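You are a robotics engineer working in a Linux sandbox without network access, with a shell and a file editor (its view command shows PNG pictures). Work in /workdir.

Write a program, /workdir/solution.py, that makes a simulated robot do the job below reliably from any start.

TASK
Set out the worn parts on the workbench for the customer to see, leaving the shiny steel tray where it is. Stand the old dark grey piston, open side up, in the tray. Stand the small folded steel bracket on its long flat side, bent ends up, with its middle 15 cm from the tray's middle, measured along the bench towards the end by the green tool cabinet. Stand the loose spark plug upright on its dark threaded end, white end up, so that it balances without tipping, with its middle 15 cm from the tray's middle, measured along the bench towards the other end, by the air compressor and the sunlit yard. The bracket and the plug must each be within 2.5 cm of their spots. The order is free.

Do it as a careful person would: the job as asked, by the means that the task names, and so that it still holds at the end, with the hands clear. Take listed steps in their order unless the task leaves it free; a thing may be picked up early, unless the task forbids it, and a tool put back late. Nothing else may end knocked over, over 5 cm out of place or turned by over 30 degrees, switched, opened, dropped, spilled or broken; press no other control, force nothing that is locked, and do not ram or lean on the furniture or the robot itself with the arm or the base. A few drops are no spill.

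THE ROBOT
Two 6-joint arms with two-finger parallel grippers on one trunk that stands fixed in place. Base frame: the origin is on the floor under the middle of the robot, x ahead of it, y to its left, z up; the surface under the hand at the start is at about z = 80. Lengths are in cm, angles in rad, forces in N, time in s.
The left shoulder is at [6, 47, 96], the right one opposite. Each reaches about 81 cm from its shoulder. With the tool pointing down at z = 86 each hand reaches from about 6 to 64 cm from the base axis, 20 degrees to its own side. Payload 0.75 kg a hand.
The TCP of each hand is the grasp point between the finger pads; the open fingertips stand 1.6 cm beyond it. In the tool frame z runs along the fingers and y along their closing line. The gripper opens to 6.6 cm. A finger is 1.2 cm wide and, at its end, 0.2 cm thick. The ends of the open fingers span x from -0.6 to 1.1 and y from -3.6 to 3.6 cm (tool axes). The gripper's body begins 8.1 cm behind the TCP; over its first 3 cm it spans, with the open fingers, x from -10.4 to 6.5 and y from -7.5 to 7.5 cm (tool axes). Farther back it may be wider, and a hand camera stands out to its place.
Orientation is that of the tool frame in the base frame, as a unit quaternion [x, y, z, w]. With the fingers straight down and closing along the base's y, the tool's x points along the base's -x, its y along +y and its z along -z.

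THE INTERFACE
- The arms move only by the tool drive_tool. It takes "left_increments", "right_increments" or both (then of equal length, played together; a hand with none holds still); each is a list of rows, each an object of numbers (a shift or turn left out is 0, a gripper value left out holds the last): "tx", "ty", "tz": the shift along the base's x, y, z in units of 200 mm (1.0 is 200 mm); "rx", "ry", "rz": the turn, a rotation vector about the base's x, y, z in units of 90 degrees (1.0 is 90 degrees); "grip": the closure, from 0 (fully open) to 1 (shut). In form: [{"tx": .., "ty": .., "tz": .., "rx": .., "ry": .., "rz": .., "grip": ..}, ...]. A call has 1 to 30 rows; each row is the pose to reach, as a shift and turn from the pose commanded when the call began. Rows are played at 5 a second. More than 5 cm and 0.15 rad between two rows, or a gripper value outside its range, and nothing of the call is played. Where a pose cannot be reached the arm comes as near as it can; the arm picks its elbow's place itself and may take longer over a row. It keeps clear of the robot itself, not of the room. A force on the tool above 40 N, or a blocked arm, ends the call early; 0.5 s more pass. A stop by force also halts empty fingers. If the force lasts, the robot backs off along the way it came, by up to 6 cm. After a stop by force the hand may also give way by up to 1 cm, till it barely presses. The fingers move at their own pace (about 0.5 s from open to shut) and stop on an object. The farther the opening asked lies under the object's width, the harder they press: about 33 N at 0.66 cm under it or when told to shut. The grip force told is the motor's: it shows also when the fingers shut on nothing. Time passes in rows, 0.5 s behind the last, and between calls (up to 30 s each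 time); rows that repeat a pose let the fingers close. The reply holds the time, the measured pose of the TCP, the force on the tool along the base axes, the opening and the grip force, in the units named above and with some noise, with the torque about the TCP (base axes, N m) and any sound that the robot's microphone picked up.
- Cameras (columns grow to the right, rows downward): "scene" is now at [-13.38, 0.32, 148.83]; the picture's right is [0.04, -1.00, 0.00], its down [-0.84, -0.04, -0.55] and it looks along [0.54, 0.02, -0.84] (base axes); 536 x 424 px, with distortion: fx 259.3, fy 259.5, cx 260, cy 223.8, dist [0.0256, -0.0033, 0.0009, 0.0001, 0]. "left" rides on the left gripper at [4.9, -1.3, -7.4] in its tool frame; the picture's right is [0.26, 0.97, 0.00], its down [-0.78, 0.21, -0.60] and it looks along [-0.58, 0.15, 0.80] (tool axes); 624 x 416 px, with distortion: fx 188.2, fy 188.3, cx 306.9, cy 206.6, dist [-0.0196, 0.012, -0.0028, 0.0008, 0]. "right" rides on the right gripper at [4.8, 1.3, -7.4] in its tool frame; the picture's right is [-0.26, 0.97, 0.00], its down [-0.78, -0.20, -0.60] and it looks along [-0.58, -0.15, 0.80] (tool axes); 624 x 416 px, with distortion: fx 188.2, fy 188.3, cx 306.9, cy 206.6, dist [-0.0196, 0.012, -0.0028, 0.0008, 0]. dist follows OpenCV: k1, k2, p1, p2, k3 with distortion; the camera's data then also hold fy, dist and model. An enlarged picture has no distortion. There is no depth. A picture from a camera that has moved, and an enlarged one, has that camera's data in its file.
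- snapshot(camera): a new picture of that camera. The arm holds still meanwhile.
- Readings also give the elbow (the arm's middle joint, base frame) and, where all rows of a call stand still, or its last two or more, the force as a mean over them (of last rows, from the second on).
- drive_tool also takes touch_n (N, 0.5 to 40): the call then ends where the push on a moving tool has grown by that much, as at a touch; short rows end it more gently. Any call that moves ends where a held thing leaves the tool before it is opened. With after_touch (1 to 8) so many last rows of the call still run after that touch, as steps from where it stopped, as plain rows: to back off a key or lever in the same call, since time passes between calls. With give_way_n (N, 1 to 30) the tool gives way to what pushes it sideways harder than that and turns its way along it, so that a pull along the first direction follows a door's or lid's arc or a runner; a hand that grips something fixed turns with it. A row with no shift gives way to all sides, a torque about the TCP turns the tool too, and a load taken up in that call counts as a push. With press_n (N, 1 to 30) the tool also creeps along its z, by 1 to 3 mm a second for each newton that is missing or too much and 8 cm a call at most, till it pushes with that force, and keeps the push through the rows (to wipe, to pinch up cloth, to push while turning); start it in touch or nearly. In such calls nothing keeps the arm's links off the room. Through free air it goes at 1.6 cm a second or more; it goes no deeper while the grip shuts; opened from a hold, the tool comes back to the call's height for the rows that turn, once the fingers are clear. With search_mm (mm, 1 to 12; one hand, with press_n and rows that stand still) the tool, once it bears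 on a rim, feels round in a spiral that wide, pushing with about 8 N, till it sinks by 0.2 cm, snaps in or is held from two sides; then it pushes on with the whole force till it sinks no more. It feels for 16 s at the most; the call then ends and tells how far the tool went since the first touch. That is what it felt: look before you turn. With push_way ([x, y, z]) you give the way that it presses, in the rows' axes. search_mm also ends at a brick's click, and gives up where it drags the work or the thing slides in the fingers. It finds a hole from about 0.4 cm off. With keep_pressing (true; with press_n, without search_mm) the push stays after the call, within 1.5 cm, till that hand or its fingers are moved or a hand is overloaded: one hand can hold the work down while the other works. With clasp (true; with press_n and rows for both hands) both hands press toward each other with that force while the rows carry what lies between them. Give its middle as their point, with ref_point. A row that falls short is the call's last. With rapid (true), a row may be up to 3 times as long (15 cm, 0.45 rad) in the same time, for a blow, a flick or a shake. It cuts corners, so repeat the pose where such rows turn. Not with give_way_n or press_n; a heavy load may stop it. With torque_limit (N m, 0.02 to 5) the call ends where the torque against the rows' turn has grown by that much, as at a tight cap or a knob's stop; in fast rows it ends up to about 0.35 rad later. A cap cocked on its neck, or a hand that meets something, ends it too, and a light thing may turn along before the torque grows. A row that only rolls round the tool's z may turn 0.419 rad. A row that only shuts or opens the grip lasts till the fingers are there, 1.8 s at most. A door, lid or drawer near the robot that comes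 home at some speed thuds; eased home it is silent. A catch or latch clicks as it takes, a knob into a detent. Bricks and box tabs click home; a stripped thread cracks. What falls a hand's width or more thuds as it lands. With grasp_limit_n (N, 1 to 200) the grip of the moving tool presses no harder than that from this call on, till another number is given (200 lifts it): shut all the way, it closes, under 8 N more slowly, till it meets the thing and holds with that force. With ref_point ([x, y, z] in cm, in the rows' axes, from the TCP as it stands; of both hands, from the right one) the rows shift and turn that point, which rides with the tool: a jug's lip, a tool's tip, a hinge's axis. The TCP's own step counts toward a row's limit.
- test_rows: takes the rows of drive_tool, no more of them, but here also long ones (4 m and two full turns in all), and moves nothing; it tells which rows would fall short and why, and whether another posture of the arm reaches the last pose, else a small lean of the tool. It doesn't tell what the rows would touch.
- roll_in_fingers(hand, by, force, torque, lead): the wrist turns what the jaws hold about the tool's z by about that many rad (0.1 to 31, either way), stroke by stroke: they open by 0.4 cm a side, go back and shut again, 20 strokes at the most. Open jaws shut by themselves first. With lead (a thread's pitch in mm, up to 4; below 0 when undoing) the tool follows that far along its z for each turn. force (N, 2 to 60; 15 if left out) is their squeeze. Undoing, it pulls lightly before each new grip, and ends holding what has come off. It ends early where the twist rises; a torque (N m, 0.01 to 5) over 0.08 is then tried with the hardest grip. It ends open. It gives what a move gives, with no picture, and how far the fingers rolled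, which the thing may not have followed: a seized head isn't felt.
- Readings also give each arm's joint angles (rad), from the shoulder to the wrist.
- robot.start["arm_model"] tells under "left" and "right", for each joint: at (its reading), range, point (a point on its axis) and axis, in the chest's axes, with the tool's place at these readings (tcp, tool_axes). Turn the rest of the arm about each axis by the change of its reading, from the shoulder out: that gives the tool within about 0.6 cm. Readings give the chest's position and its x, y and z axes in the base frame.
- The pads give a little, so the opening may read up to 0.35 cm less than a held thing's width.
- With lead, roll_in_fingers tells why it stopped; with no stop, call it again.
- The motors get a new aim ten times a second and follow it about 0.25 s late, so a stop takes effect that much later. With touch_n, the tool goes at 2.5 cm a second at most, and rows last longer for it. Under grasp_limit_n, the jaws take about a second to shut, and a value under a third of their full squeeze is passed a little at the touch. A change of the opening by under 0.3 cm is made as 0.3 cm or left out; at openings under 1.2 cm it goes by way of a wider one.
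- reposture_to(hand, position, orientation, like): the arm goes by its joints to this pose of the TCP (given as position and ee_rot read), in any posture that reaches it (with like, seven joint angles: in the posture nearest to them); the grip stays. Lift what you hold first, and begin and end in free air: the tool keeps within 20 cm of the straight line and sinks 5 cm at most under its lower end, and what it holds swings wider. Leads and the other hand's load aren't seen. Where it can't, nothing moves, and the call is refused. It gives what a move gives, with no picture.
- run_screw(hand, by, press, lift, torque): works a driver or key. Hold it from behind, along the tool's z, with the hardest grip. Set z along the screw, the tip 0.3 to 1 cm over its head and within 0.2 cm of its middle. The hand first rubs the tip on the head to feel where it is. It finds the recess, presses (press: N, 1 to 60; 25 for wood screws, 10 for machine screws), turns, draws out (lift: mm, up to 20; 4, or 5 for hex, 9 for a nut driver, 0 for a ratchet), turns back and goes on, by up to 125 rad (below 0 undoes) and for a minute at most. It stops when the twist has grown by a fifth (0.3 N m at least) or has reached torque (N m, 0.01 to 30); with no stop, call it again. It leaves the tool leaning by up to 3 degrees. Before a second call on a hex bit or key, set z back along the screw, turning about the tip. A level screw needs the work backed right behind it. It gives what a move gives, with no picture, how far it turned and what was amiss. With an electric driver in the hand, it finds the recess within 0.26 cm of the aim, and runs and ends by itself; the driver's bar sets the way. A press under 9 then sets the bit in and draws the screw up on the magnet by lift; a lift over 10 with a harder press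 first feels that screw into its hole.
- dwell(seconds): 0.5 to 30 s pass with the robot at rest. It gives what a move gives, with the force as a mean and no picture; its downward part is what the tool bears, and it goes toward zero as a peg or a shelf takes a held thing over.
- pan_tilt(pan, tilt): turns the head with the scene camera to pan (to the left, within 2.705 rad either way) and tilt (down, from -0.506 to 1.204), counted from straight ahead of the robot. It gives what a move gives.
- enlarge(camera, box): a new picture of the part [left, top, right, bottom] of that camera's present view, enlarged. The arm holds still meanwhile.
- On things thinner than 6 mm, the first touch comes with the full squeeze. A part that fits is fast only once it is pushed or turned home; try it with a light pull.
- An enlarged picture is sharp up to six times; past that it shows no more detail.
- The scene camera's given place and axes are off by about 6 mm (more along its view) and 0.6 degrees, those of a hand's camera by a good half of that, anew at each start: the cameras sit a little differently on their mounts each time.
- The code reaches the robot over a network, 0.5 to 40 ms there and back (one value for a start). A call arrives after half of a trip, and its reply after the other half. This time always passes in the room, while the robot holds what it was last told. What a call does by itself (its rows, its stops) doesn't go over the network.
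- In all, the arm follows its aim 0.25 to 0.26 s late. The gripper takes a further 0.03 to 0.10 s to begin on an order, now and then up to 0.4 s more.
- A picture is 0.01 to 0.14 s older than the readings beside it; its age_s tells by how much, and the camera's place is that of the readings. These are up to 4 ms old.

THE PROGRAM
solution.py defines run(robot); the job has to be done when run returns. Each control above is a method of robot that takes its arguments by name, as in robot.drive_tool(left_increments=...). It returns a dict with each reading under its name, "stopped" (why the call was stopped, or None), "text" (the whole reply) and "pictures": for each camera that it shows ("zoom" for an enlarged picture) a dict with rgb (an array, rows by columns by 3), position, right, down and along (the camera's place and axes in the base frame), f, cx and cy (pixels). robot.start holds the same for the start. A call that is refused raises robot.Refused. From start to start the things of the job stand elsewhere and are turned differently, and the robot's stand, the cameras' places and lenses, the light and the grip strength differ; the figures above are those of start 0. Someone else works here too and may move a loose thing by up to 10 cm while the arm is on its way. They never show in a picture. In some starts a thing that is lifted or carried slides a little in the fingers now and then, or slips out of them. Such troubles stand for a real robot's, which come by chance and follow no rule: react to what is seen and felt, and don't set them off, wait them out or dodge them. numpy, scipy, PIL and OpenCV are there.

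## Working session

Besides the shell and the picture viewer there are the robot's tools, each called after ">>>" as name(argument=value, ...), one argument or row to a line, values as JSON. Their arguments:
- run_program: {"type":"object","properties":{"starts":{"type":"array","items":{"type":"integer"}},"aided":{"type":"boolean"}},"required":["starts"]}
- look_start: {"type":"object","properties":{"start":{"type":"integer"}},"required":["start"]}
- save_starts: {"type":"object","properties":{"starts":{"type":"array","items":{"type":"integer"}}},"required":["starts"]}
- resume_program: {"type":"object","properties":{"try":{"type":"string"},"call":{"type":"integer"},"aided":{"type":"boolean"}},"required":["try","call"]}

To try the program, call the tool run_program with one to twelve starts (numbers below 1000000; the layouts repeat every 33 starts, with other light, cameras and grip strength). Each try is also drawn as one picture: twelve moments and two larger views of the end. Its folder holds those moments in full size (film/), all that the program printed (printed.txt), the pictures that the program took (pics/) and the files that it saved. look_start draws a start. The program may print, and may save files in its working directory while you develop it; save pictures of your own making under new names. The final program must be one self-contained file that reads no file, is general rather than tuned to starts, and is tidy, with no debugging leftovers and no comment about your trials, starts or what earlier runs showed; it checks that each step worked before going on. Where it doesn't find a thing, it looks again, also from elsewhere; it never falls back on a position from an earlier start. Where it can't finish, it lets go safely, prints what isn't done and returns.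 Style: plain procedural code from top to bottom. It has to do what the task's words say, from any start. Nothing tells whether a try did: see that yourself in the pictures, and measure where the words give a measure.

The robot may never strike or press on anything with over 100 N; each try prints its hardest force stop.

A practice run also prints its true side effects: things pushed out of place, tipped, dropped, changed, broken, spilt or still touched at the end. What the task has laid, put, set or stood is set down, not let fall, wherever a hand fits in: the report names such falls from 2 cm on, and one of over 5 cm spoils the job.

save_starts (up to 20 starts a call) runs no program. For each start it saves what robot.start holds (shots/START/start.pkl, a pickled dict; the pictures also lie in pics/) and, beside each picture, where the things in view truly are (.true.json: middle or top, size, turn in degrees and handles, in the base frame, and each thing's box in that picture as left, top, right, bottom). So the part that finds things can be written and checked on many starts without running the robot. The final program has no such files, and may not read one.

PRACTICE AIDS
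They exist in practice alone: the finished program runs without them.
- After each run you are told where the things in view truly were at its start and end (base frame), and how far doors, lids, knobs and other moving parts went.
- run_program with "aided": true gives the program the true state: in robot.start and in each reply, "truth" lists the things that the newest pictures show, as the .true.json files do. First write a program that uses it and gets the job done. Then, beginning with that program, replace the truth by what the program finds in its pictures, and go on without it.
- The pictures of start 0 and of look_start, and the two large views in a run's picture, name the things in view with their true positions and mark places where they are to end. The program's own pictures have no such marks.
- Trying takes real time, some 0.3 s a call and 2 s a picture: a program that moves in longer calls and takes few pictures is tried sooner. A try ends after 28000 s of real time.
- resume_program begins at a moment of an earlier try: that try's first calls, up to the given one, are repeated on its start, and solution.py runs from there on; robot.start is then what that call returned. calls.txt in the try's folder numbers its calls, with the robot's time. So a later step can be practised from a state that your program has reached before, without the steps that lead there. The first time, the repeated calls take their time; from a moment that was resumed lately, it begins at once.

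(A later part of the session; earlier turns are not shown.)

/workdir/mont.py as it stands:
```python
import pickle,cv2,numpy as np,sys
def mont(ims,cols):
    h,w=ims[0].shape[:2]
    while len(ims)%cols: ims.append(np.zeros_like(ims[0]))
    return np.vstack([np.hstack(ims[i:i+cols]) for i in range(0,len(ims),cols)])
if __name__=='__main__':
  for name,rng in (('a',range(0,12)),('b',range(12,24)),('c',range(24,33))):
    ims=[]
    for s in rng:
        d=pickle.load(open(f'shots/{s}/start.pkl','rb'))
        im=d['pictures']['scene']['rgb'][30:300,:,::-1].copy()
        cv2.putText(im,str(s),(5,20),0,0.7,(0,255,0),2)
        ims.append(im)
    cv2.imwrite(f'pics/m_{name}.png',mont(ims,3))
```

View /workdir/pics/m_a.png

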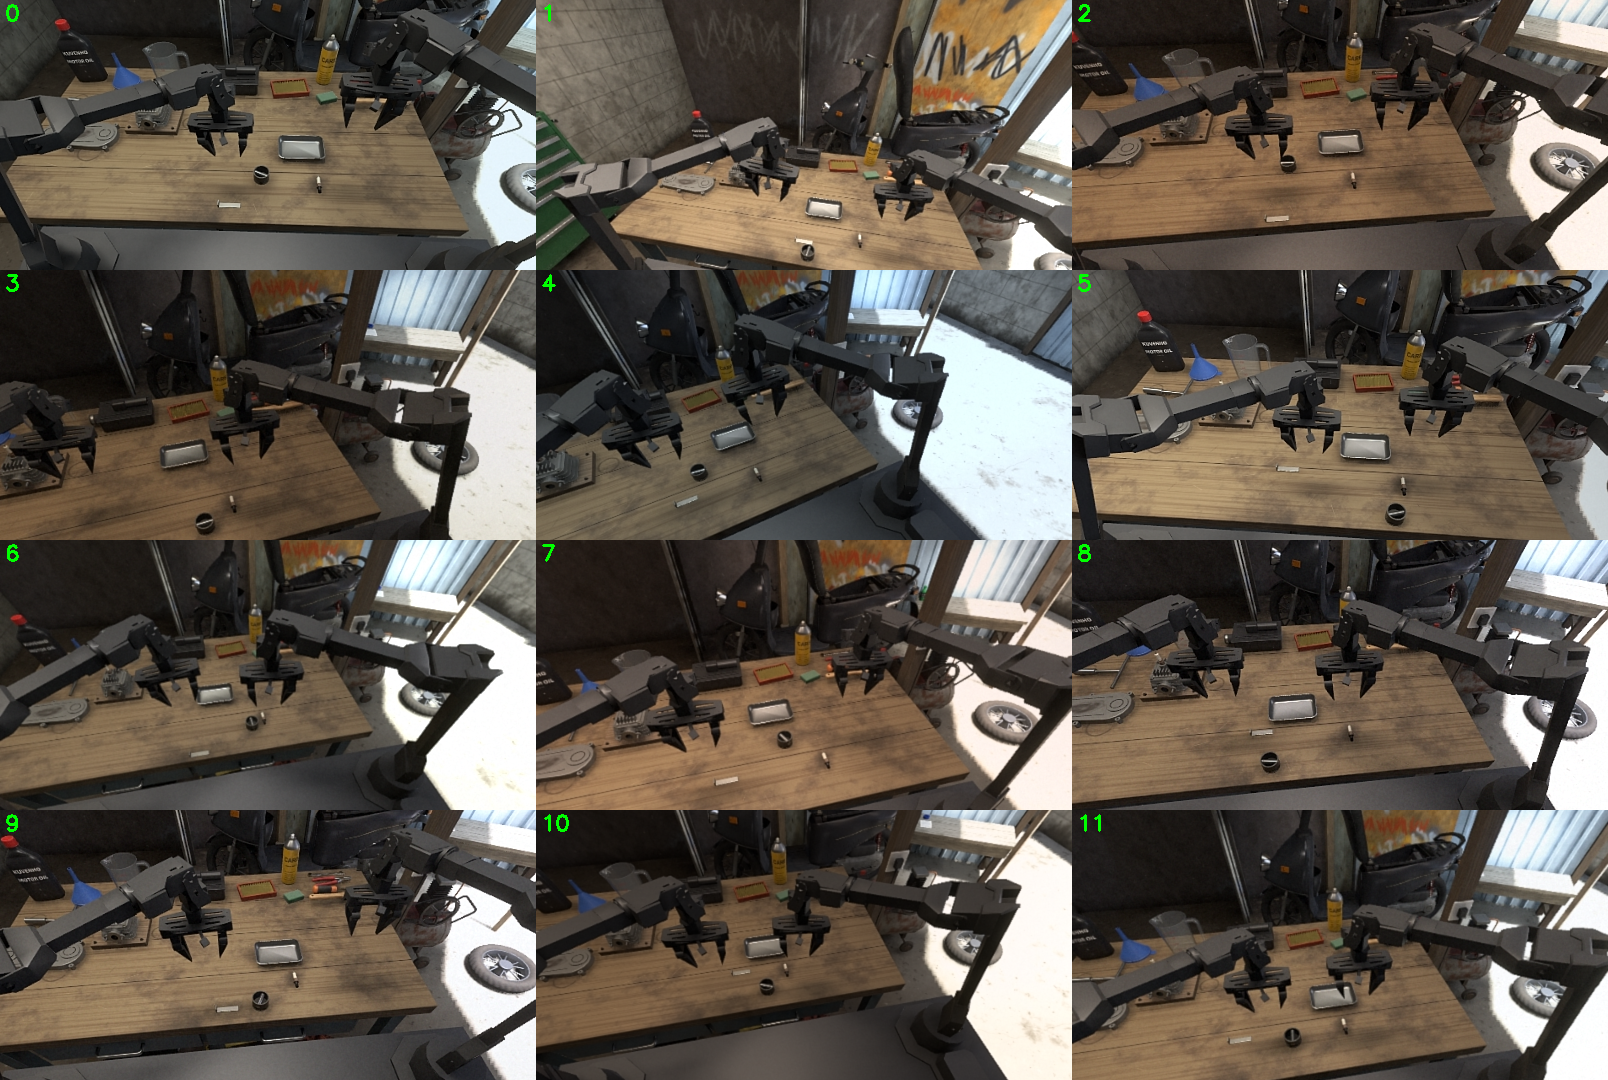

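```bash
cd /workdir; cat > solution.py <<'E'
import numpy as np, cv2, pickle
def run(robot):
    s=robot.start
    tr={t['name']:t for t in s['truth']} if isinstance(s['truth'],list) else s['truth']
    print(type(s['truth']), s['truth'])
    p=s['pictures']['scene']
    def proj(p,X):
        d=np.array(X)-p['position']; z=d@p['along']
        return p['cx']+p['f']*(d@p['right'])/z, p['cy']+p['f']*(d@p['down'])/z
    for n in ['old piston','steel bracket','old spark plug','parts tray']:
        u,v=proj(p,tr[n]['centre'])
        r=robot.enlarge(camera='scene',box=[int(u-40),int(v-32),int(u+40),int(v+32)])
        z=r['pictures']['zoom']
        print(n,{k:(v if k!='rgb' else v.shape) for k,v in z.items()}, r['time'])
    print(r['text'])
    for cam,n in [('left','steel bracket'),('left','old piston'),('left','old spark plug')]:
        p=s['pictures'][cam]
        u,v=proj(p,tr[n]['centre'])
        r=robot.enlarge(camera=cam,box=[int(u-54),int(v-36),int(u+54),int(v+36)])
        z=r['pictures']['zoom']
        print(n,{k:(v if k!='rgb' else v.shape) for k,v in z.items()}, r['time'])
    r=robot.drive_tool(left_increments=[{'tz':0.1,'grip':1.0}]*5)
    print(r['text'], r.keys(), r['pictures'].keys())
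    r=robot.test_rows(right_increments=[{'tz':-0.5,'ry':-1.0}])
    print(r)
    r=robot.snapshot(camera='left')
    print(r['text'], r.keys(), r['pictures'].keys())
    r=robot.pan_tilt(pan=0,tilt=0.9)
    print(r['text'], r.keys(), r['pictures'].keys())
E
```

```text
(no output)
```

>>> run_program(
  starts=[0],
  aided=true,
)

```text
start 0: the program crashed; ended at 0 s after 1 calls; force stops 0; side effects: none; picture: runs/003_start0/film.png
truly, at the start (base frame, cm): old piston middle [38.7, 0.6, 81.8], turned 66.0 degrees; bolt dish top [51.2, -12.9, 80.4], turned -90.0 degrees; steel bracket middle [27.9, 10.2, 81.0], turned -90.0 degrees; workbench top [73.0, 12.5, 80.0], turned -90.0 degrees; old spark plug middle [36.4, -18.0, 80.8], turned -90.0 degrees; parts tray middle [51.2, -12.9, 81.2], turned -90.0 degrees; right bench drawer middle [38.9, -12.5, 67.0], slid to 0.0 (shut 0.0, open 34.0); left bench drawer middle [38.9, 40.5, 67.0], slid to 0.0 (shut 0.0, open 34.0)
truly, at the end (base frame, cm): old piston middle [38.7, 0.6, 81.8], turned 66.0 degrees; bolt dish top [51.2, -12.9, 80.4], turned -90.0 degrees; steel bracket middle [27.9, 10.2, 81.0], turned -90.0 degrees; workbench top [73.0, 12.5, 80.0], turned -90.0 degrees; old spark plug middle [36.4, -18.0, 80.8], turned -90.0 degrees; parts tray middle [51.2, -12.9, 81.2], turned -90.0 degrees; right bench drawer middle [38.9, -12.5, 67.0], slid to 0.0 (shut 0.0, open 34.0); left bench drawer middle [38.9, 40.5, 67.0], slid to 0.0 (shut 0.0, open 34.0)
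truly, parts that move: right bench drawer slides from 0 (shut) to 340 (open) mm: 0 at the start, 0 to 0 on the way, 0 at the end; left bench drawer slides from 0 (shut) to 340 (open) mm: 0 at the start, 0 to 0 on the way, 0 at the end
<class 'list'> [{'name': 'old piston', 'centre': [38.7, 0.6, 81.8], 'size': [5.3, 5.2, 3.6], 'yaw': 66.0, 'tilt': 0, 'foot_top_z': [80.0, 83.6]}, {'name': 'bolt dish', 'top': [51.2, -12.9, 80.4], 'size': [14.2, 9.2], 'yaw': -90.0}, {'name': 'steel bracket', 'centre': [27.9, 10.2, 81.0], 'size': [7.0, 1.8, 2.0], 'yaw': -90.0, 'tilt': 0, 'foot_top_z': [80.0, 82.0]}, {'name': 'workbench', 'top': [73.0, 12.5, 80.0], 'size': [140.0, 50.0], 'yaw': -90.0}, {'name': 'old spark plug', 'centre': [36.4, -18.0, 80.8], 'size': [1.8, 1.6, 6.6], 'yaw': -90.0, 'tilt': 90, 'foot_top_z': [79.6, 82.0]}, {'name': 'parts tray', 'centre': [51.2, -12.9, 81.2], 'size': [16.0, 11.0, 2.5], 'yaw': -90.0, 'tilt': 0, 'foot_top_z': [80.0, 82.5]}, {'name': 'right bench drawer', 'centre': [38.9, -12.5, 67.0], 'handles': [[20.7, -12.5, 69.0]], 'moves': 'slides', 'axis': [-1.0, 0.0, 0.0], 'now': 0.0, 'shut_open': [0.0, 34.0]}, {'name': 'left bench drawer', 'centre': [38.9, 40.5, 67.0], 'handles': [[20.7, 40.5, 69.0]], 'moves': 'slides', 'axis': [-1.0, 0.0, 0.0], 'now': 0.0, 'shut_open': [0.0, 34.0]}]
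Traceback (most recent call last):
  File "solution.py", line 14, in run
    print(n,{k:(v if k!='rgb' else v.shape) for k,v in z.items()}, r['time'])
                                                                   ~^^^^^^^^
KeyError: 'time'
```

```bash
cd /workdir; sed -i "s/, r\['time'\])/, r.keys())/" solution.py
```

```text
(no output)
```

>>> run_program(
  starts=[0],
  aided=true,
)

```text
start 0: the program crashed; ended at 0 s after 7 calls; force stops 0; side effects: none; picture: runs/004_start0/film.png
truly, at the start (base frame, cm): old piston middle [38.7, 0.6, 81.8], turned 66.0 degrees; bolt dish top [51.2, -12.9, 80.4], turned -90.0 degrees; steel bracket middle [27.9, 10.2, 81.0], turned -90.0 degrees; workbench top [73.0, 12.5, 80.0], turned -90.0 degrees; old spark plug middle [36.4, -18.0, 80.8], turned -90.0 degrees; parts tray middle [51.2, -12.9, 81.2], turned -90.0 degrees; right bench drawer middle [38.9, -12.5, 67.0], slid to 0.0 (shut 0.0, open 34.0); left bench drawer middle [38.9, 40.5, 67.0], slid to 0.0 (shut 0.0, open 34.0)
truly, at the end (base frame, cm): old piston middle [38.7, 0.6, 81.8], turned 66.0 degrees; bolt dish top [51.2, -12.9, 80.4], turned -90.0 degrees; steel bracket middle [27.9, 10.2, 81.0], turned -90.0 degrees; workbench top [73.0, 12.5, 80.0], turned -90.0 degrees; old spark plug middle [36.4, -18.0, 80.8], turned -90.0 degrees; parts tray middle [51.2, -12.9, 81.2], turned -90.0 degrees; right bench drawer middle [38.9, -12.5, 67.0], slid to 0.0 (shut 0.0, open 34.0); left bench drawer middle [38.9, 40.5, 67.0], slid to 0.0 (shut 0.0, open 34.0)
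truly, parts that move: right bench drawer slides from 0 (shut) to 340 (open) mm: 0 at the start, 0 to 0 on the way, 0 at the end; left bench drawer slides from 0 (shut) to 340 (open) mm: 0 at the start, 0 to 0 on the way, 0 at the end

steel bracket {'position': array([-13.38,   0.32, 148.83]), 'right': array([ 0.0433, -0.9991,  0.    ]), 'down': array([-0.8374, -0.0363, -0.5453]), 'along': array([ 0.5448,  0.0236, -0.8382]), 'f': 1709.0, 'cx': 445.5, 'cy': 169.8, 'age_s': 0.125, 'rgb': (421, 536, 3)} dict_keys(['stopped', 'text', '6.59 times; it has an f, cx and cy of its own', 'truth', 'pictures'])
old spark plug {'position': array([-13.38,   0.32, 148.83]), 'right': array([ 0.0433, -0.9991,  0.    ]), 'down': array([-0.8374, -0.0363, -0.5453]), 'along': array([ 0.5448,  0.0236, -0.8382]), 'f': 1709.0, 'cx': -146.1, 'cy': 294.9, 'age_s': 0.101, 'rgb': (421, 536, 3)} dict_keys(['stopped', 'text', '6.59 times; it has an f, cx and cy of its own', 'truth', 'pictures'])
parts tray {'position': array([-13.38,   0.32, 148.83]), 'right': array([ 0.0433, -0.9991,  0.    ]), 'down': array([-0.8374, -0.0363, -0.5453]), 'along': array([ 0.5448,  0.0236, -0.8382]), 'f': 1711.2, 'cx': -28.0, 'cy': 525.2, 'age_s': 0.111, 'rgb': (421, 536, 3)} dict_keys(['stopped', 'text', '6.60 times; it has an f, cx and cy of its own', 'truth', 'pictures'])
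6.60 times; it has an f, cx and cy of its own
steel bracket {'position': array([ 29.16,   8.79, 106.01]), 'right': array([-0.2554,  0.9668,  0.0133]), 'down': array([0.7791, 0.1976, 0.5949]), 'along': array([ 0.5724,  0.1623, -0.8037]), 'f': 1084.2, 'cx': 242.6, 'cy': 1074.0, 'age_s': 0.11, 'rgb': (414, 624, 3)} dict_keys(['stopped', 'text', '5.76 times; it has an f, cx and cy of its own', 'truth', 'pictures'])
old piston {'position': array([ 29.16,   8.79, 106.01]), 'right': array([-0.2554,  0.9668,  0.0133]), 'down': array([0.7791, 0.1976, 0.5949]), 'along': array([ 0.5724,  0.1623, -0.8037]), 'f': 1076.0, 'cx': 806.6, 'cy': 599.4, 'age_s': 0.12, 'rgb': (414, 624, 3)} dict_keys(['stopped', 'text', '5.72 times; it has an f, cx and cy of its own', 'truth', 'pictures'])
Traceback (most recent call last):
  File "solution.py", line 19, in run
    r=robot.enlarge(camera=cam,box=[int(u-54),int(v-36),int(u+54),int(v+36)])
Refused: -10 is not a number from 0 to 624
```

```bash
cd /workdir; ls runs/004_start0 runs/004_start0/*/; cat runs/004_start0/calls.txt; python3 -c "
import cv2,glob,numpy as np
from mont import mont
ims=[cv2.resize(cv2.imread(f),(624,440)) for f in sorted(glob.glob('runs/004_start0/pics/*zoom*.png'))]
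cv2.imwrite('pics/z.png',mont(ims,3))
"
```

```text
runs/004_start0:
calls.txt
film
film.png
pics
printed.txt
solution.py

runs/004_start0/film/:
00_0s.png
01_0s.png
02_0s.png
03_0s.png
04_0s.png
05_0s.png
06_0s.png
07_0s.png
08_0s.png
09_0s.png
10_0s.png
11_0s.png

runs/004_start0/pics/:
000_left.json
000_left.png
000_right.json
000_right.png
000_scene.json
000_scene.png
001_zoom.json
001_zoom.png
002_zoom.json
002_zoom.png
003_zoom.json
003_zoom.png
004_zoom.json
004_zoom.png
005_zoom.json
005_zoom.png
006_zoom.json
006_zoom.png
1 0.1 s enlarge
2 0.1 s enlarge
3 0.1 s enlarge
4 0.1 s enlarge
5 0.1 s enlarge
6 0.1 s enlarge
```

View /workdir/pics/z.png

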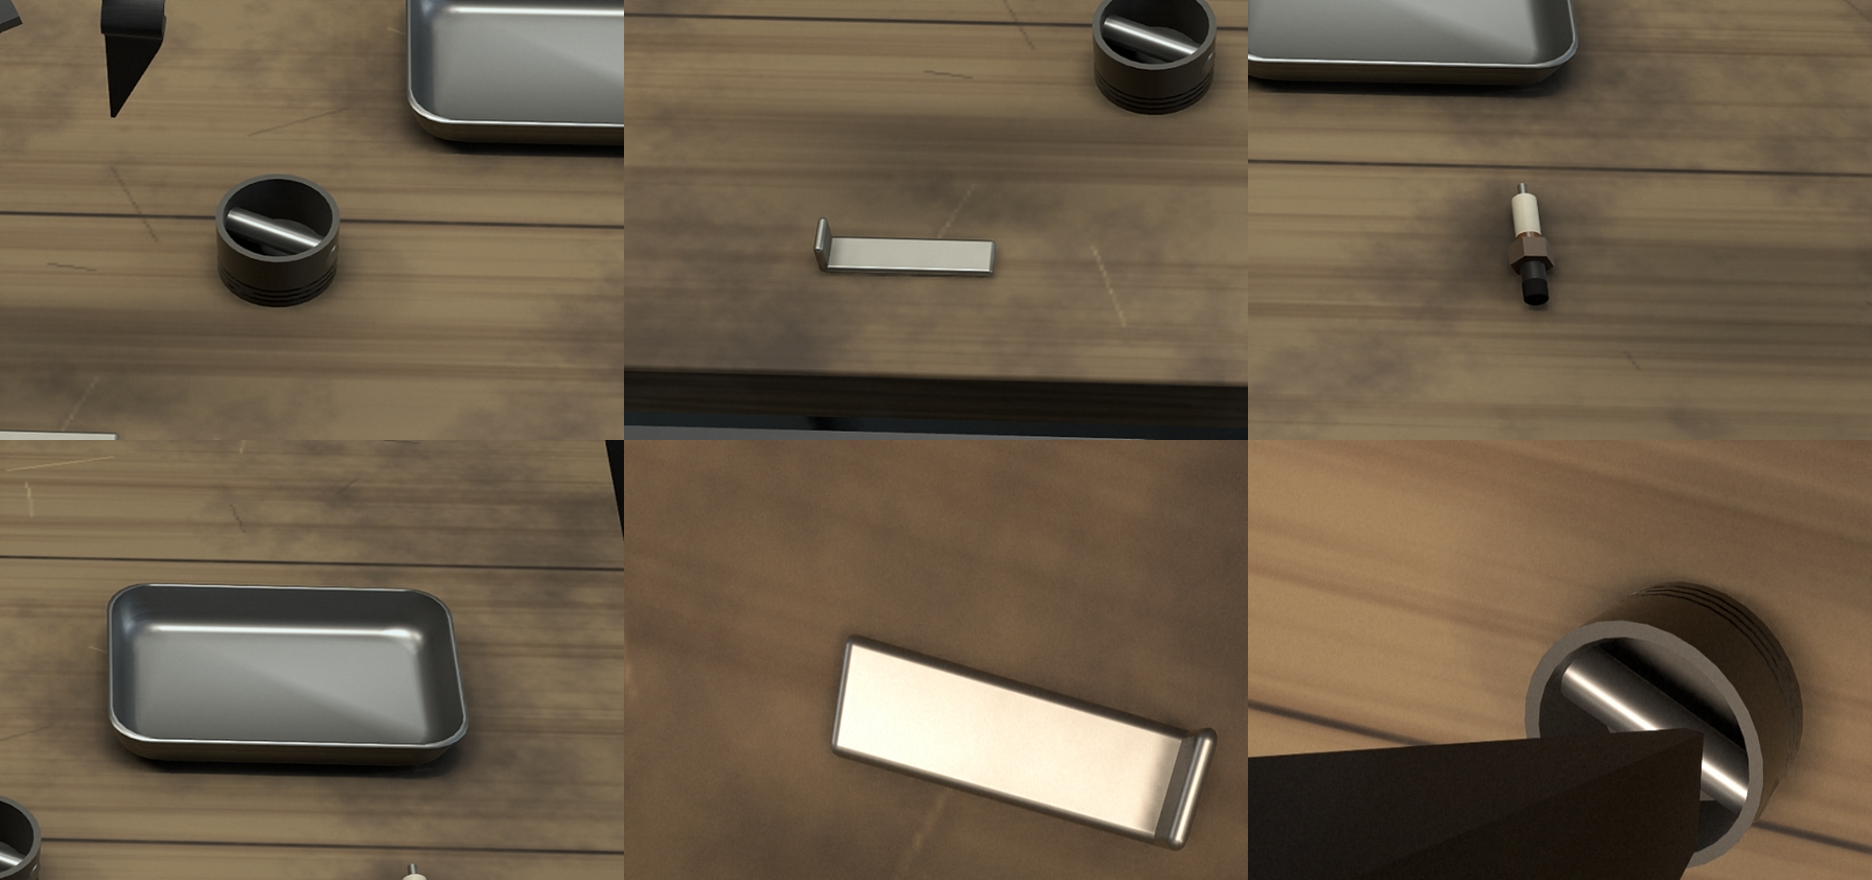

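View /workdir/runs/004_start0/film.png

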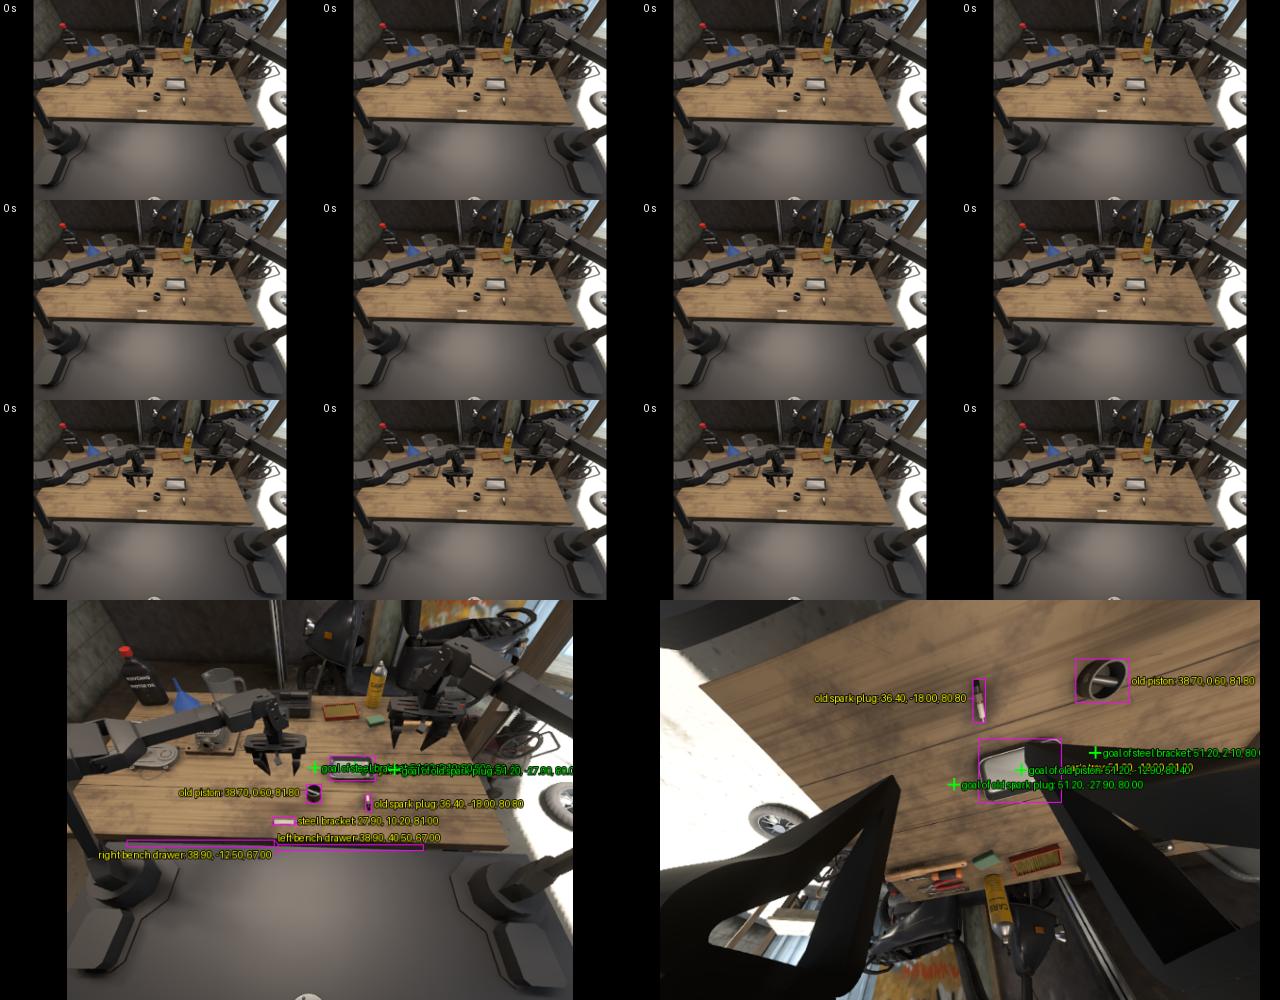

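```bash
cd /workdir; cat > dev.py <<'E'
import numpy as np, cv2, pickle
from scipy.spatial.transform import Rotation as Rot
DOWN=np.diag([-1.,1,-1])
def ori(yaw=0,lean=0):
    # lean>0: fingers point forward (away), yaw about z
    return (Rot.from_euler('z',yaw,degrees=True)*Rot.from_euler('y',-lean,degrees=True)).as_matrix()@DOWN
class Rig:
    def __init__(s,robot):
        s.r=robot; s.last=robot.start; s.log=[]
        s.cmd={h:(np.array(robot.start[h+'_position']),Rot.from_quat(robot.start[h+'_ee_rot']).as_matrix()) for h in('left','right')}
    def rows(s,h,p,R,grip=None,step=4,turn=0.12,hold=0):
        p0,R0=s.cmd[h]; d=np.array(p)-p0; w=Rot.from_matrix(R@R0.T).as_rotvec()
        n=int(max(1,np.ceil(np.linalg.norm(d)/step),np.ceil(np.linalg.norm(w)/turn)))
        out=[]
        for i in list(range(1,n+1))+[n]*hold:
            t=d*i/n/20; r=w*i/n/(np.pi/2)
            row=dict(tx=t[0],ty=t[1],tz=t[2],rx=r[0],ry=r[1],rz=r[2])
            if grip is not None: row['grip']=grip
            out.append({k:float(v) for k,v in row.items()})
        return out
    def go(s,h,p,R=None,grip=None,step=4,turn=0.12,hold=0,**kw):
        if R is None: R=s.cmd[h][1]
        rows=s.rows(h,p,R,grip,step,turn,hold)
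        r=s.r.drive_tool(**{h+'_increments':rows},**kw)
        s.cmd[h]=(np.array(p,float),R); s.last=r
        e=np.array(r[h+'_position'])-p; a=np.degrees(Rot.from_matrix(Rot.from_quat(r[h+'_ee_rot']).as_matrix()@R.T).as_rotvec())
        print(h,'t',r['time'],'cmd',np.round(p,2),'err',e.round(2),'rot',a.round(1),'F',r[h+'_contact_force'],'w',r[h+'_grip_width'],r[h+'_grip_force'],r['stopped'],list(r['pictures']))
        return r
    def snap(s,cam,tag=''):
        r=s.r.snapshot(camera=cam); s.log.append((tag,cam,r,s.last)); return r
    def zoom(s,cam,box,tag=''):
        r=s.r.enlarge(camera=cam,box=[int(b) for b in box]); s.log.append((tag,'zoom',r,s.last)); return r
    def save(s):
        pickle.dump((s.r.start,s.log),open('log.pkl','wb'))
def proj(p,X):
    d=np.array(X)-p['position']; z=d@p['along']
    return p['cx']+p['f']*(d@p['right'])/z, p['cy']+p['f']*(d@p['down'])/z
E
cat > solution.py <<'E'
import sys; sys.path.insert(0,'/workdir')
from dev import *
def run(robot):
    g=Rig(robot)
    tr={t['name']:t for t in robot.start['truth']}
    r=g.go('left',[25,42,108],ori(-20))
    print(r['text'], r.keys())
    g.go('right',[25,-42,108],ori(20))
    r=robot.pan_tilt(pan=0,tilt=0.88); print(r['text'],r['pictures'].keys())
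    r=g.snap('scene','wide'); print(r['text'],r.keys()); p=r['pictures']['scene']
    for x in (32,57):
        for y in (-22,12):
            u,v=proj(p,[x,y,80]); g.zoom('scene',[u-67,v-53,u+67,v+53],'map')
    u,v=proj(p,[45,-2,80]); g.zoom('scene',[u-134,v-106,u+134,v+106],'map2')
    P=np.array(tr['old spark plug']['centre'])
    for dz,lean in ((14,0),(8,0),(8,-30),(5,-30)):
        g.go('right',P+[0,0,dz],ori(0,lean)); g.snap('right','plug')
    u,v=proj(p,P+[5,0,12]); g.zoom('scene',[u-67,v-53,u+67,v+53],'hand')
    g.go('right',P+[0,0,10],ori(0,0),grip=1); g.snap('right','shut')
    T=np.array(tr['parts tray']['centre'])+[0,-15,0]
    g.go('right',T+[0,0,10],ori(25,55)); g.snap('right','spot')
    g.go('right',T+[0,0,4],ori(25,55),grip=0.75); g.snap('right','spot')
    u,v=proj(p,T+[-5,-5,8]); g.zoom('scene',[u-67,v-53,u+67,v+53],'hand')
    g.go('left',[35,10,100],ori(-90,75),grip=0); g.snap('left','side')
    u,v=proj(p,[35,18,102]); g.zoom('scene',[u-67,v-53,u+67,v+53],'hand')
    g.go('left',[35,10,100],ori(-90,75)@Rot.from_euler('z',90,degrees=True).as_matrix()); g.snap('left','side')
    u,v=proj(p,[35,18,102]); g.zoom('scene',[u-67,v-53,u+67,v+53],'hand')
    g.save()
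E
```

```text
(no output)
```

>>> run_program(
  starts=[0],
  aided=true,
)

```text
start 0: the program ran to its end; ended at 21 s after 31 calls; force stops 0; side effects: none; picture: runs/005_start0/film.png
truly, at the start (base frame, cm): old piston middle [38.7, 0.6, 81.8], turned 66.0 degrees; bolt dish top [51.2, -12.9, 80.4], turned -90.0 degrees; steel bracket middle [27.9, 10.2, 81.0], turned -90.0 degrees; workbench top [73.0, 12.5, 80.0], turned -90.0 degrees; old spark plug middle [36.4, -18.0, 80.8], turned -90.0 degrees; parts tray middle [51.2, -12.9, 81.2], turned -90.0 degrees; right bench drawer middle [38.9, -12.5, 67.0], slid to 0.0 (shut 0.0, open 34.0); left bench drawer middle [38.9, 40.5, 67.0], slid to 0.0 (shut 0.0, open 34.0)
truly, at the end (base frame, cm): old piston middle [38.7, 0.6, 81.8], turned 66.0 degrees; bolt dish top [51.2, -12.9, 80.4], turned -90.0 degrees; steel bracket middle [27.9, 10.2, 81.0], turned -90.0 degrees; workbench top [73.0, 12.5, 80.0], turned -90.0 degrees; old spark plug middle [36.4, -18.0, 80.8], turned -90.0 degrees; parts tray middle [51.2, -12.9, 81.2], turned -90.0 degrees; right bench drawer middle [38.9, -12.5, 67.0], slid to 0.0 (shut 0.0, open 34.0); scouring pad middle [80.0, -25.0, 81.0]; wire brush middle [76.0, -44.0, 82.0], turned -88.0 degrees; cross screwdriver middle [83.0, -44.0, 81.5], turned -90.0 degrees; new air filter middle [86.0, -10.0, 81.0], turned -82.0 degrees; spark plug middle [65.0, 42.0, 91.2], turned -90.0 degrees; pliers middle [89.2, -44.2, 80.8], turned -85.0 degrees; carburettor cleaner can middle [93.0, -25.0, 89.5], turned -90.0 degrees
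truly, parts that move: right bench drawer slides from 0 (shut) to 340 (open) mm: 0 at the start, 0 to 0 on the way, 0 at the end; left bench drawer slides from 0 (shut) to 340 (open) mm: 0 at the start, 0 to 0 on the way, 0 at the end
0.0, 1.0]]
head pan, tilt: [0.044, 0.995] dict_keys(['stopped', 'text', 'time', 'left_position', 'left_ee_rot', 'left_contact_force', 'left_wrist_torque', 'left_grip_width', 'left_grip_force', 'left_joint angles', 'left_elbow', 'right_position', 'right_ee_rot', 'right_contact_force', 'right_wrist_torque', 'right_grip_width', 'right_grip_force', 'right_joint angles', 'right_elbow', "left joints allow a turn about the tool's z of", 'chest position', 'chest axes', 'head pan, tilt', 'truth', 'pictures'])
right t 4.1 cmd [ 25 -42 108] err [0.25 0.3  0.36] rot [ 0.8 -0.1 -0.1] F [9.2, 2.4, 6.5] w 6.6 0.1 None []
time: 5.2
left_position: [25.23, 41.75, 108.72]
left_ee_rot: [0.171, 0.985, -0.01, 0.001]
left_contact_force: [8.9, -3.6, 3.7]
left_wrist_torque: [-0.01, -0.4, 0.05]
left_grip_width: 6.6
left_grip_force: 0.0
left_joint angles: [0.248, -0.525, 0.0, 1.97, 0.019, 1.693, -0.094]
left_elbow: [-3.6, 49.41, 124.9]
right_position: [25.17, -41.86, 108.26]
right_ee_rot: [-0.173, 0.985, 0.006, 0.001]
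right_contact_force: [9.2, 3.6, 5.5]
right_wrist_torque: [0.04, -0.3, -0.01]
right_grip_width: 6.6
right_grip_force: 0.1
right_joint angles: [0.251, -0.529, 0.0, 1.99, 0.012, 1.681, -0.096]
right_elbow: [-3.69, -49.5, 124.89]
chest position: [0.0, -0.0, 96.0]
chest axes: [[1.0, 0.0, 0.0], [0.0, 1.0, 0.0], [0.0, 0.0, 1.0]]
head pan, tilt: [0.0, 0.881] dict_keys([])
taken dict_keys(['stopped', 'text', 'taken', 'truth', 'pictures'])
right t 7.3 cmd [ 36.4 -18.   94.8] err [-0.32 -0.59  0.19] rot [0.  0.2 0.3] F [-10.7, -10.1, -2.2] w 6.6 0.0 None []
right t 8.3 cmd [ 36.4 -18.   88.8] err [ 0.01 -0.1   0.62] rot [ 0.6 -0.5  0.2] F [3.0, 1.9, 4.4] w 6.6 0.1 None []
right t 9.8 cmd [ 36.4 -18.   88.8] err [-0.27 -0.21  0.1 ] rot [ 0.1 -0.7 -0.3] F [-14.8, -9.9, -0.8] w 6.6 0.1 None []
right t 10.6 cmd [ 36.4 -18.   85.8] err [-0.09 -0.09  0.56] rot [ 0.2 -0.7 -0.3] F [3.0, 3.2, 5.0] w 6.6 0.0 None []
right t 12.1 cmd [ 36.4 -18.   90.8] err [-0.21 -0.24 -0.93] rot [-0.8  1.1  0.1] F [12.6, 11.3, -0.8] w 0.0 23.7 None []
right t 14.2 cmd [ 51.2 -27.9  91.2] err [-2.32  1.37 -0.27] rot [-1.3  8.7 -2.8] F [6.7, 6.4, -1.3] w 0.0 24.1 None []
right t 15.4 cmd [ 51.2 -27.9  85.2] err [-2.29  1.39  5.75] rot [-1.4  8.4 -2.6] F [1.5, 5.3, 2.7] w 1.6 0.1 None []
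left t 19.0 cmd [ 35  10 100] err [-0.19  0.32  0.31] rot [ 0.4  0.9 -0.6] F [-9.8, 7.0, 0.4] w 6.6 0.0 None []
left t 21.3 cmd [ 35  10 100] err [-0.16  0.14  0.19] rot [ 1.9 41.4  9.9] F [-6.3, 4.7, 0.0] w 6.6 0.0 None []
```

```bash
cd /workdir; d=$(ls -d runs/* | tail -1); ls $d $d/pics; cat $d/printed.txt
```

```text
runs/005_start0:
calls.txt
film
film.png
log.pkl
pics
printed.txt
solution.py

runs/005_start0/pics:
000_left.json
000_left.png
000_right.json
000_right.png
000_scene.json
000_scene.png
005_scene.json
005_scene.png
006_zoom.json
006_zoom.png
007_zoom.json
007_zoom.png
008_zoom.json
008_zoom.png
009_zoom.json
009_zoom.png
010_zoom.json
010_zoom.png
012_right.json
012_right.png
014_right.json
014_right.png
016_right.json
016_right.png
019_right.json
019_right.png
020_zoom.json
020_zoom.png
022_right.json
022_right.png
024_right.json
024_right.png
026_right.json
026_right.png
027_zoom.json
027_zoom.png
030_left.json
030_left.png
031_zoom.json
031_zoom.png
033_left.json
033_left.png
034_zoom.json
034_zoom.png
left t 2.4 cmd [ 25  42 108] err [ 0.32 -0.39  0.75] rot [-1.1 -0.   0.1] F [9.4, -3.0, 6.9] w 6.6 0.1 None []
time: 2.4
left_position: [25.32, 41.61, 108.75]
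left_ee_rot: [0.173, 0.985, -0.009, 0.002]
left_contact_force: [9.4, -3.0, 6.9]
left_wrist_torque: [-0.01, -0.46, 0.07]
left_grip_width: 6.6
left_grip_force: 0.1
left_joint angles: [0.255, -0.522, 0.0, 1.969, 0.017, 1.691, -0.091]
left_elbow: [-3.48, 49.5, 125.0]
right_position: [34.97, -23.1, 108.13]
right_ee_rot: [-0.001, 1.0, -0.004, -0.002]
right_contact_force: [-1.3, -1.8, -1.9]
right_wrist_torque: [0.11, 0.02, 0.01]
right_grip_width: 6.6
right_grip_force: 0.1
right_joint angles: [0.691, 0.063, 0.0, 1.422, -0.003, 1.665, 0.689]
right_elbow: [12.0, -42.01, 125.61]
left joints allow a turn about the tool's z of: [2.967, -3.142]
chest position: [0.0, -0.0, 96.0]
chest axes: [[1.0, 0.0, 0.0], [0.0, 1.0, 0.0], [0.0, 0.0, 1.0]]
head pan, tilt: [0.044, 0.995] dict_keys(['stopped', 'text', 'time', 'left_position', 'left_ee_rot', 'left_contact_force', 'left_wrist_torque', 'left_grip_width', 'left_grip_force', 'left_joint angles', 'left_elbow', 'right_position', 'right_ee_rot', 'right_contact_force', 'right_wrist_torque', 'right_grip_width', 'right_grip_force', 'right_joint angles', 'right_elbow', "left joints allow a turn about the tool's z of", 'chest position', 'chest axes', 'head pan, tilt', 'truth', 'pictures'])
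right t 4.1 cmd [ 25 -42 108] err [0.25 0.3  0.36] rot [ 0.8 -0.1 -0.1] F [9.2, 2.4, 6.5] w 6.6 0.1 None []
time: 5.2
left_position: [25.23, 41.75, 108.72]
left_ee_rot: [0.171, 0.985, -0.01, 0.001]
left_contact_force: [8.9, -3.6, 3.7]
left_wrist_torque: [-0.01, -0.4, 0.05]
left_grip_width: 6.6
left_grip_force: 0.0
left_joint angles: [0.248, -0.525, 0.0, 1.97, 0.019, 1.693, -0.094]
left_elbow: [-3.6, 49.41, 124.9]
right_position: [25.17, -41.86, 108.26]
right_ee_rot: [-0.173, 0.985, 0.006, 0.001]
right_contact_force: [9.2, 3.6, 5.5]
right_wrist_torque: [0.04, -0.3, -0.01]
right_grip_width: 6.6
right_grip_force: 0.1
right_joint angles: [0.251, -0.529, 0.0, 1.99, 0.012, 1.681, -0.096]
right_elbow: [-3.69, -49.5, 124.89]
chest position: [0.0, -0.0, 96.0]
chest axes: [[1.0, 0.0, 0.0], [0.0, 1.0, 0.0], [0.0, 0.0, 1.0]]
head pan, tilt: [0.0, 0.881] dict_keys([])
taken dict_keys(['stopped', 'text', 'taken', 'truth', 'pictures'])
right t 7.3 cmd [ 36.4 -18.   94.8] err [-0.32 -0.59  0.19] rot [0.  0.2 0.3] F [-10.7, -10.1, -2.2] w 6.6 0.0 None []
right t 8.3 cmd [ 36.4 -18.   88.8] err [ 0.01 -0.1   0.62] rot [ 0.6 -0.5  0.2] F [3.0, 1.9, 4.4] w 6.6 0.1 None []
right t 9.8 cmd [ 36.4 -18.   88.8] err [-0.27 -0.21  0.1 ] rot [ 0.1 -0.7 -0.3] F [-14.8, -9.9, -0.8] w 6.6 0.1 None []
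right t 10.6 cmd [ 36.4 -18.   85.8] err [-0.09 -0.09  0.56] rot [ 0.2 -0.7 -0.3] F [3.0, 3.2, 5.0] w 6.6 0.0 None []
right t 12.1 cmd [ 36.4 -18.   90.8] err [-0.21 -0.24 -0.93] rot [-0.8  1.1  0.1] F [12.6, 11.3, -0.8] w 0.0 23.7 None []
right t 14.2 cmd [ 51.2 -27.9  91.2] err [-2.32  1.37 -0.27] rot [-1.3  8.7 -2.8] F [6.7, 6.4, -1.3] w 0.0 24.1 None []
right t 15.4 cmd [ 51.2 -27.9  85.2] err [-2.29  1.39  5.75] rot [-1.4  8.4 -2.6] F [1.5, 5.3, 2.7] w 1.6 0.1 None []
left t 19.0 cmd [ 35  10 100] err [-0.19  0.32  0.31] rot [ 0.4  0.9 -0.6] F [-9.8, 7.0, 0.4] w 6.6 0.0 None []
left t 21.3 cmd [ 35  10 100] err [-0.16  0.14  0.19] rot [ 1.9 41.4  9.9] F [-6.3, 4.7, 0.0] w 6.6 0.0 None []
```

```bash
cd /workdir; cat > show.py <<'E'
import cv2,glob,sys,numpy as np
from mont import mont
# show.py out cols w files...
out,cols,w=sys.argv[1],int(sys.argv[2]),int(sys.argv[3])
ims=[]
for f in sys.argv[4:]:
    im=cv2.imread(f); h=int(w*0.7); s=min(w/im.shape[1],h/im.shape[0]); im=cv2.resize(im,None,fx=s,fy=s,interpolation=cv2.INTER_AREA if s<1 else cv2.INTER_CUBIC)
    c=np.zeros((h,w,3),np.uint8); c[:im.shape[0],:im.shape[1]]=im[:h,:w]
    cv2.putText(c,f.split('/')[-1][:-4],(5,18),0,0.6,(0,255,0),2); ims.append(c)
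cv2.imwrite(out,mont(ims,cols))
E
cd runs/005_start0/pics; python3 /workdir/show.py /workdir/pics/z.png 3 620 005_scene.png 010_zoom.png 006_zoom.png 012_right.png 014_right.png 019_right.png 020_zoom.png 022_right.png 026_right.png 027_zoom.png 031_zoom.png 034_zoom.png
```

```text
(no output)
```

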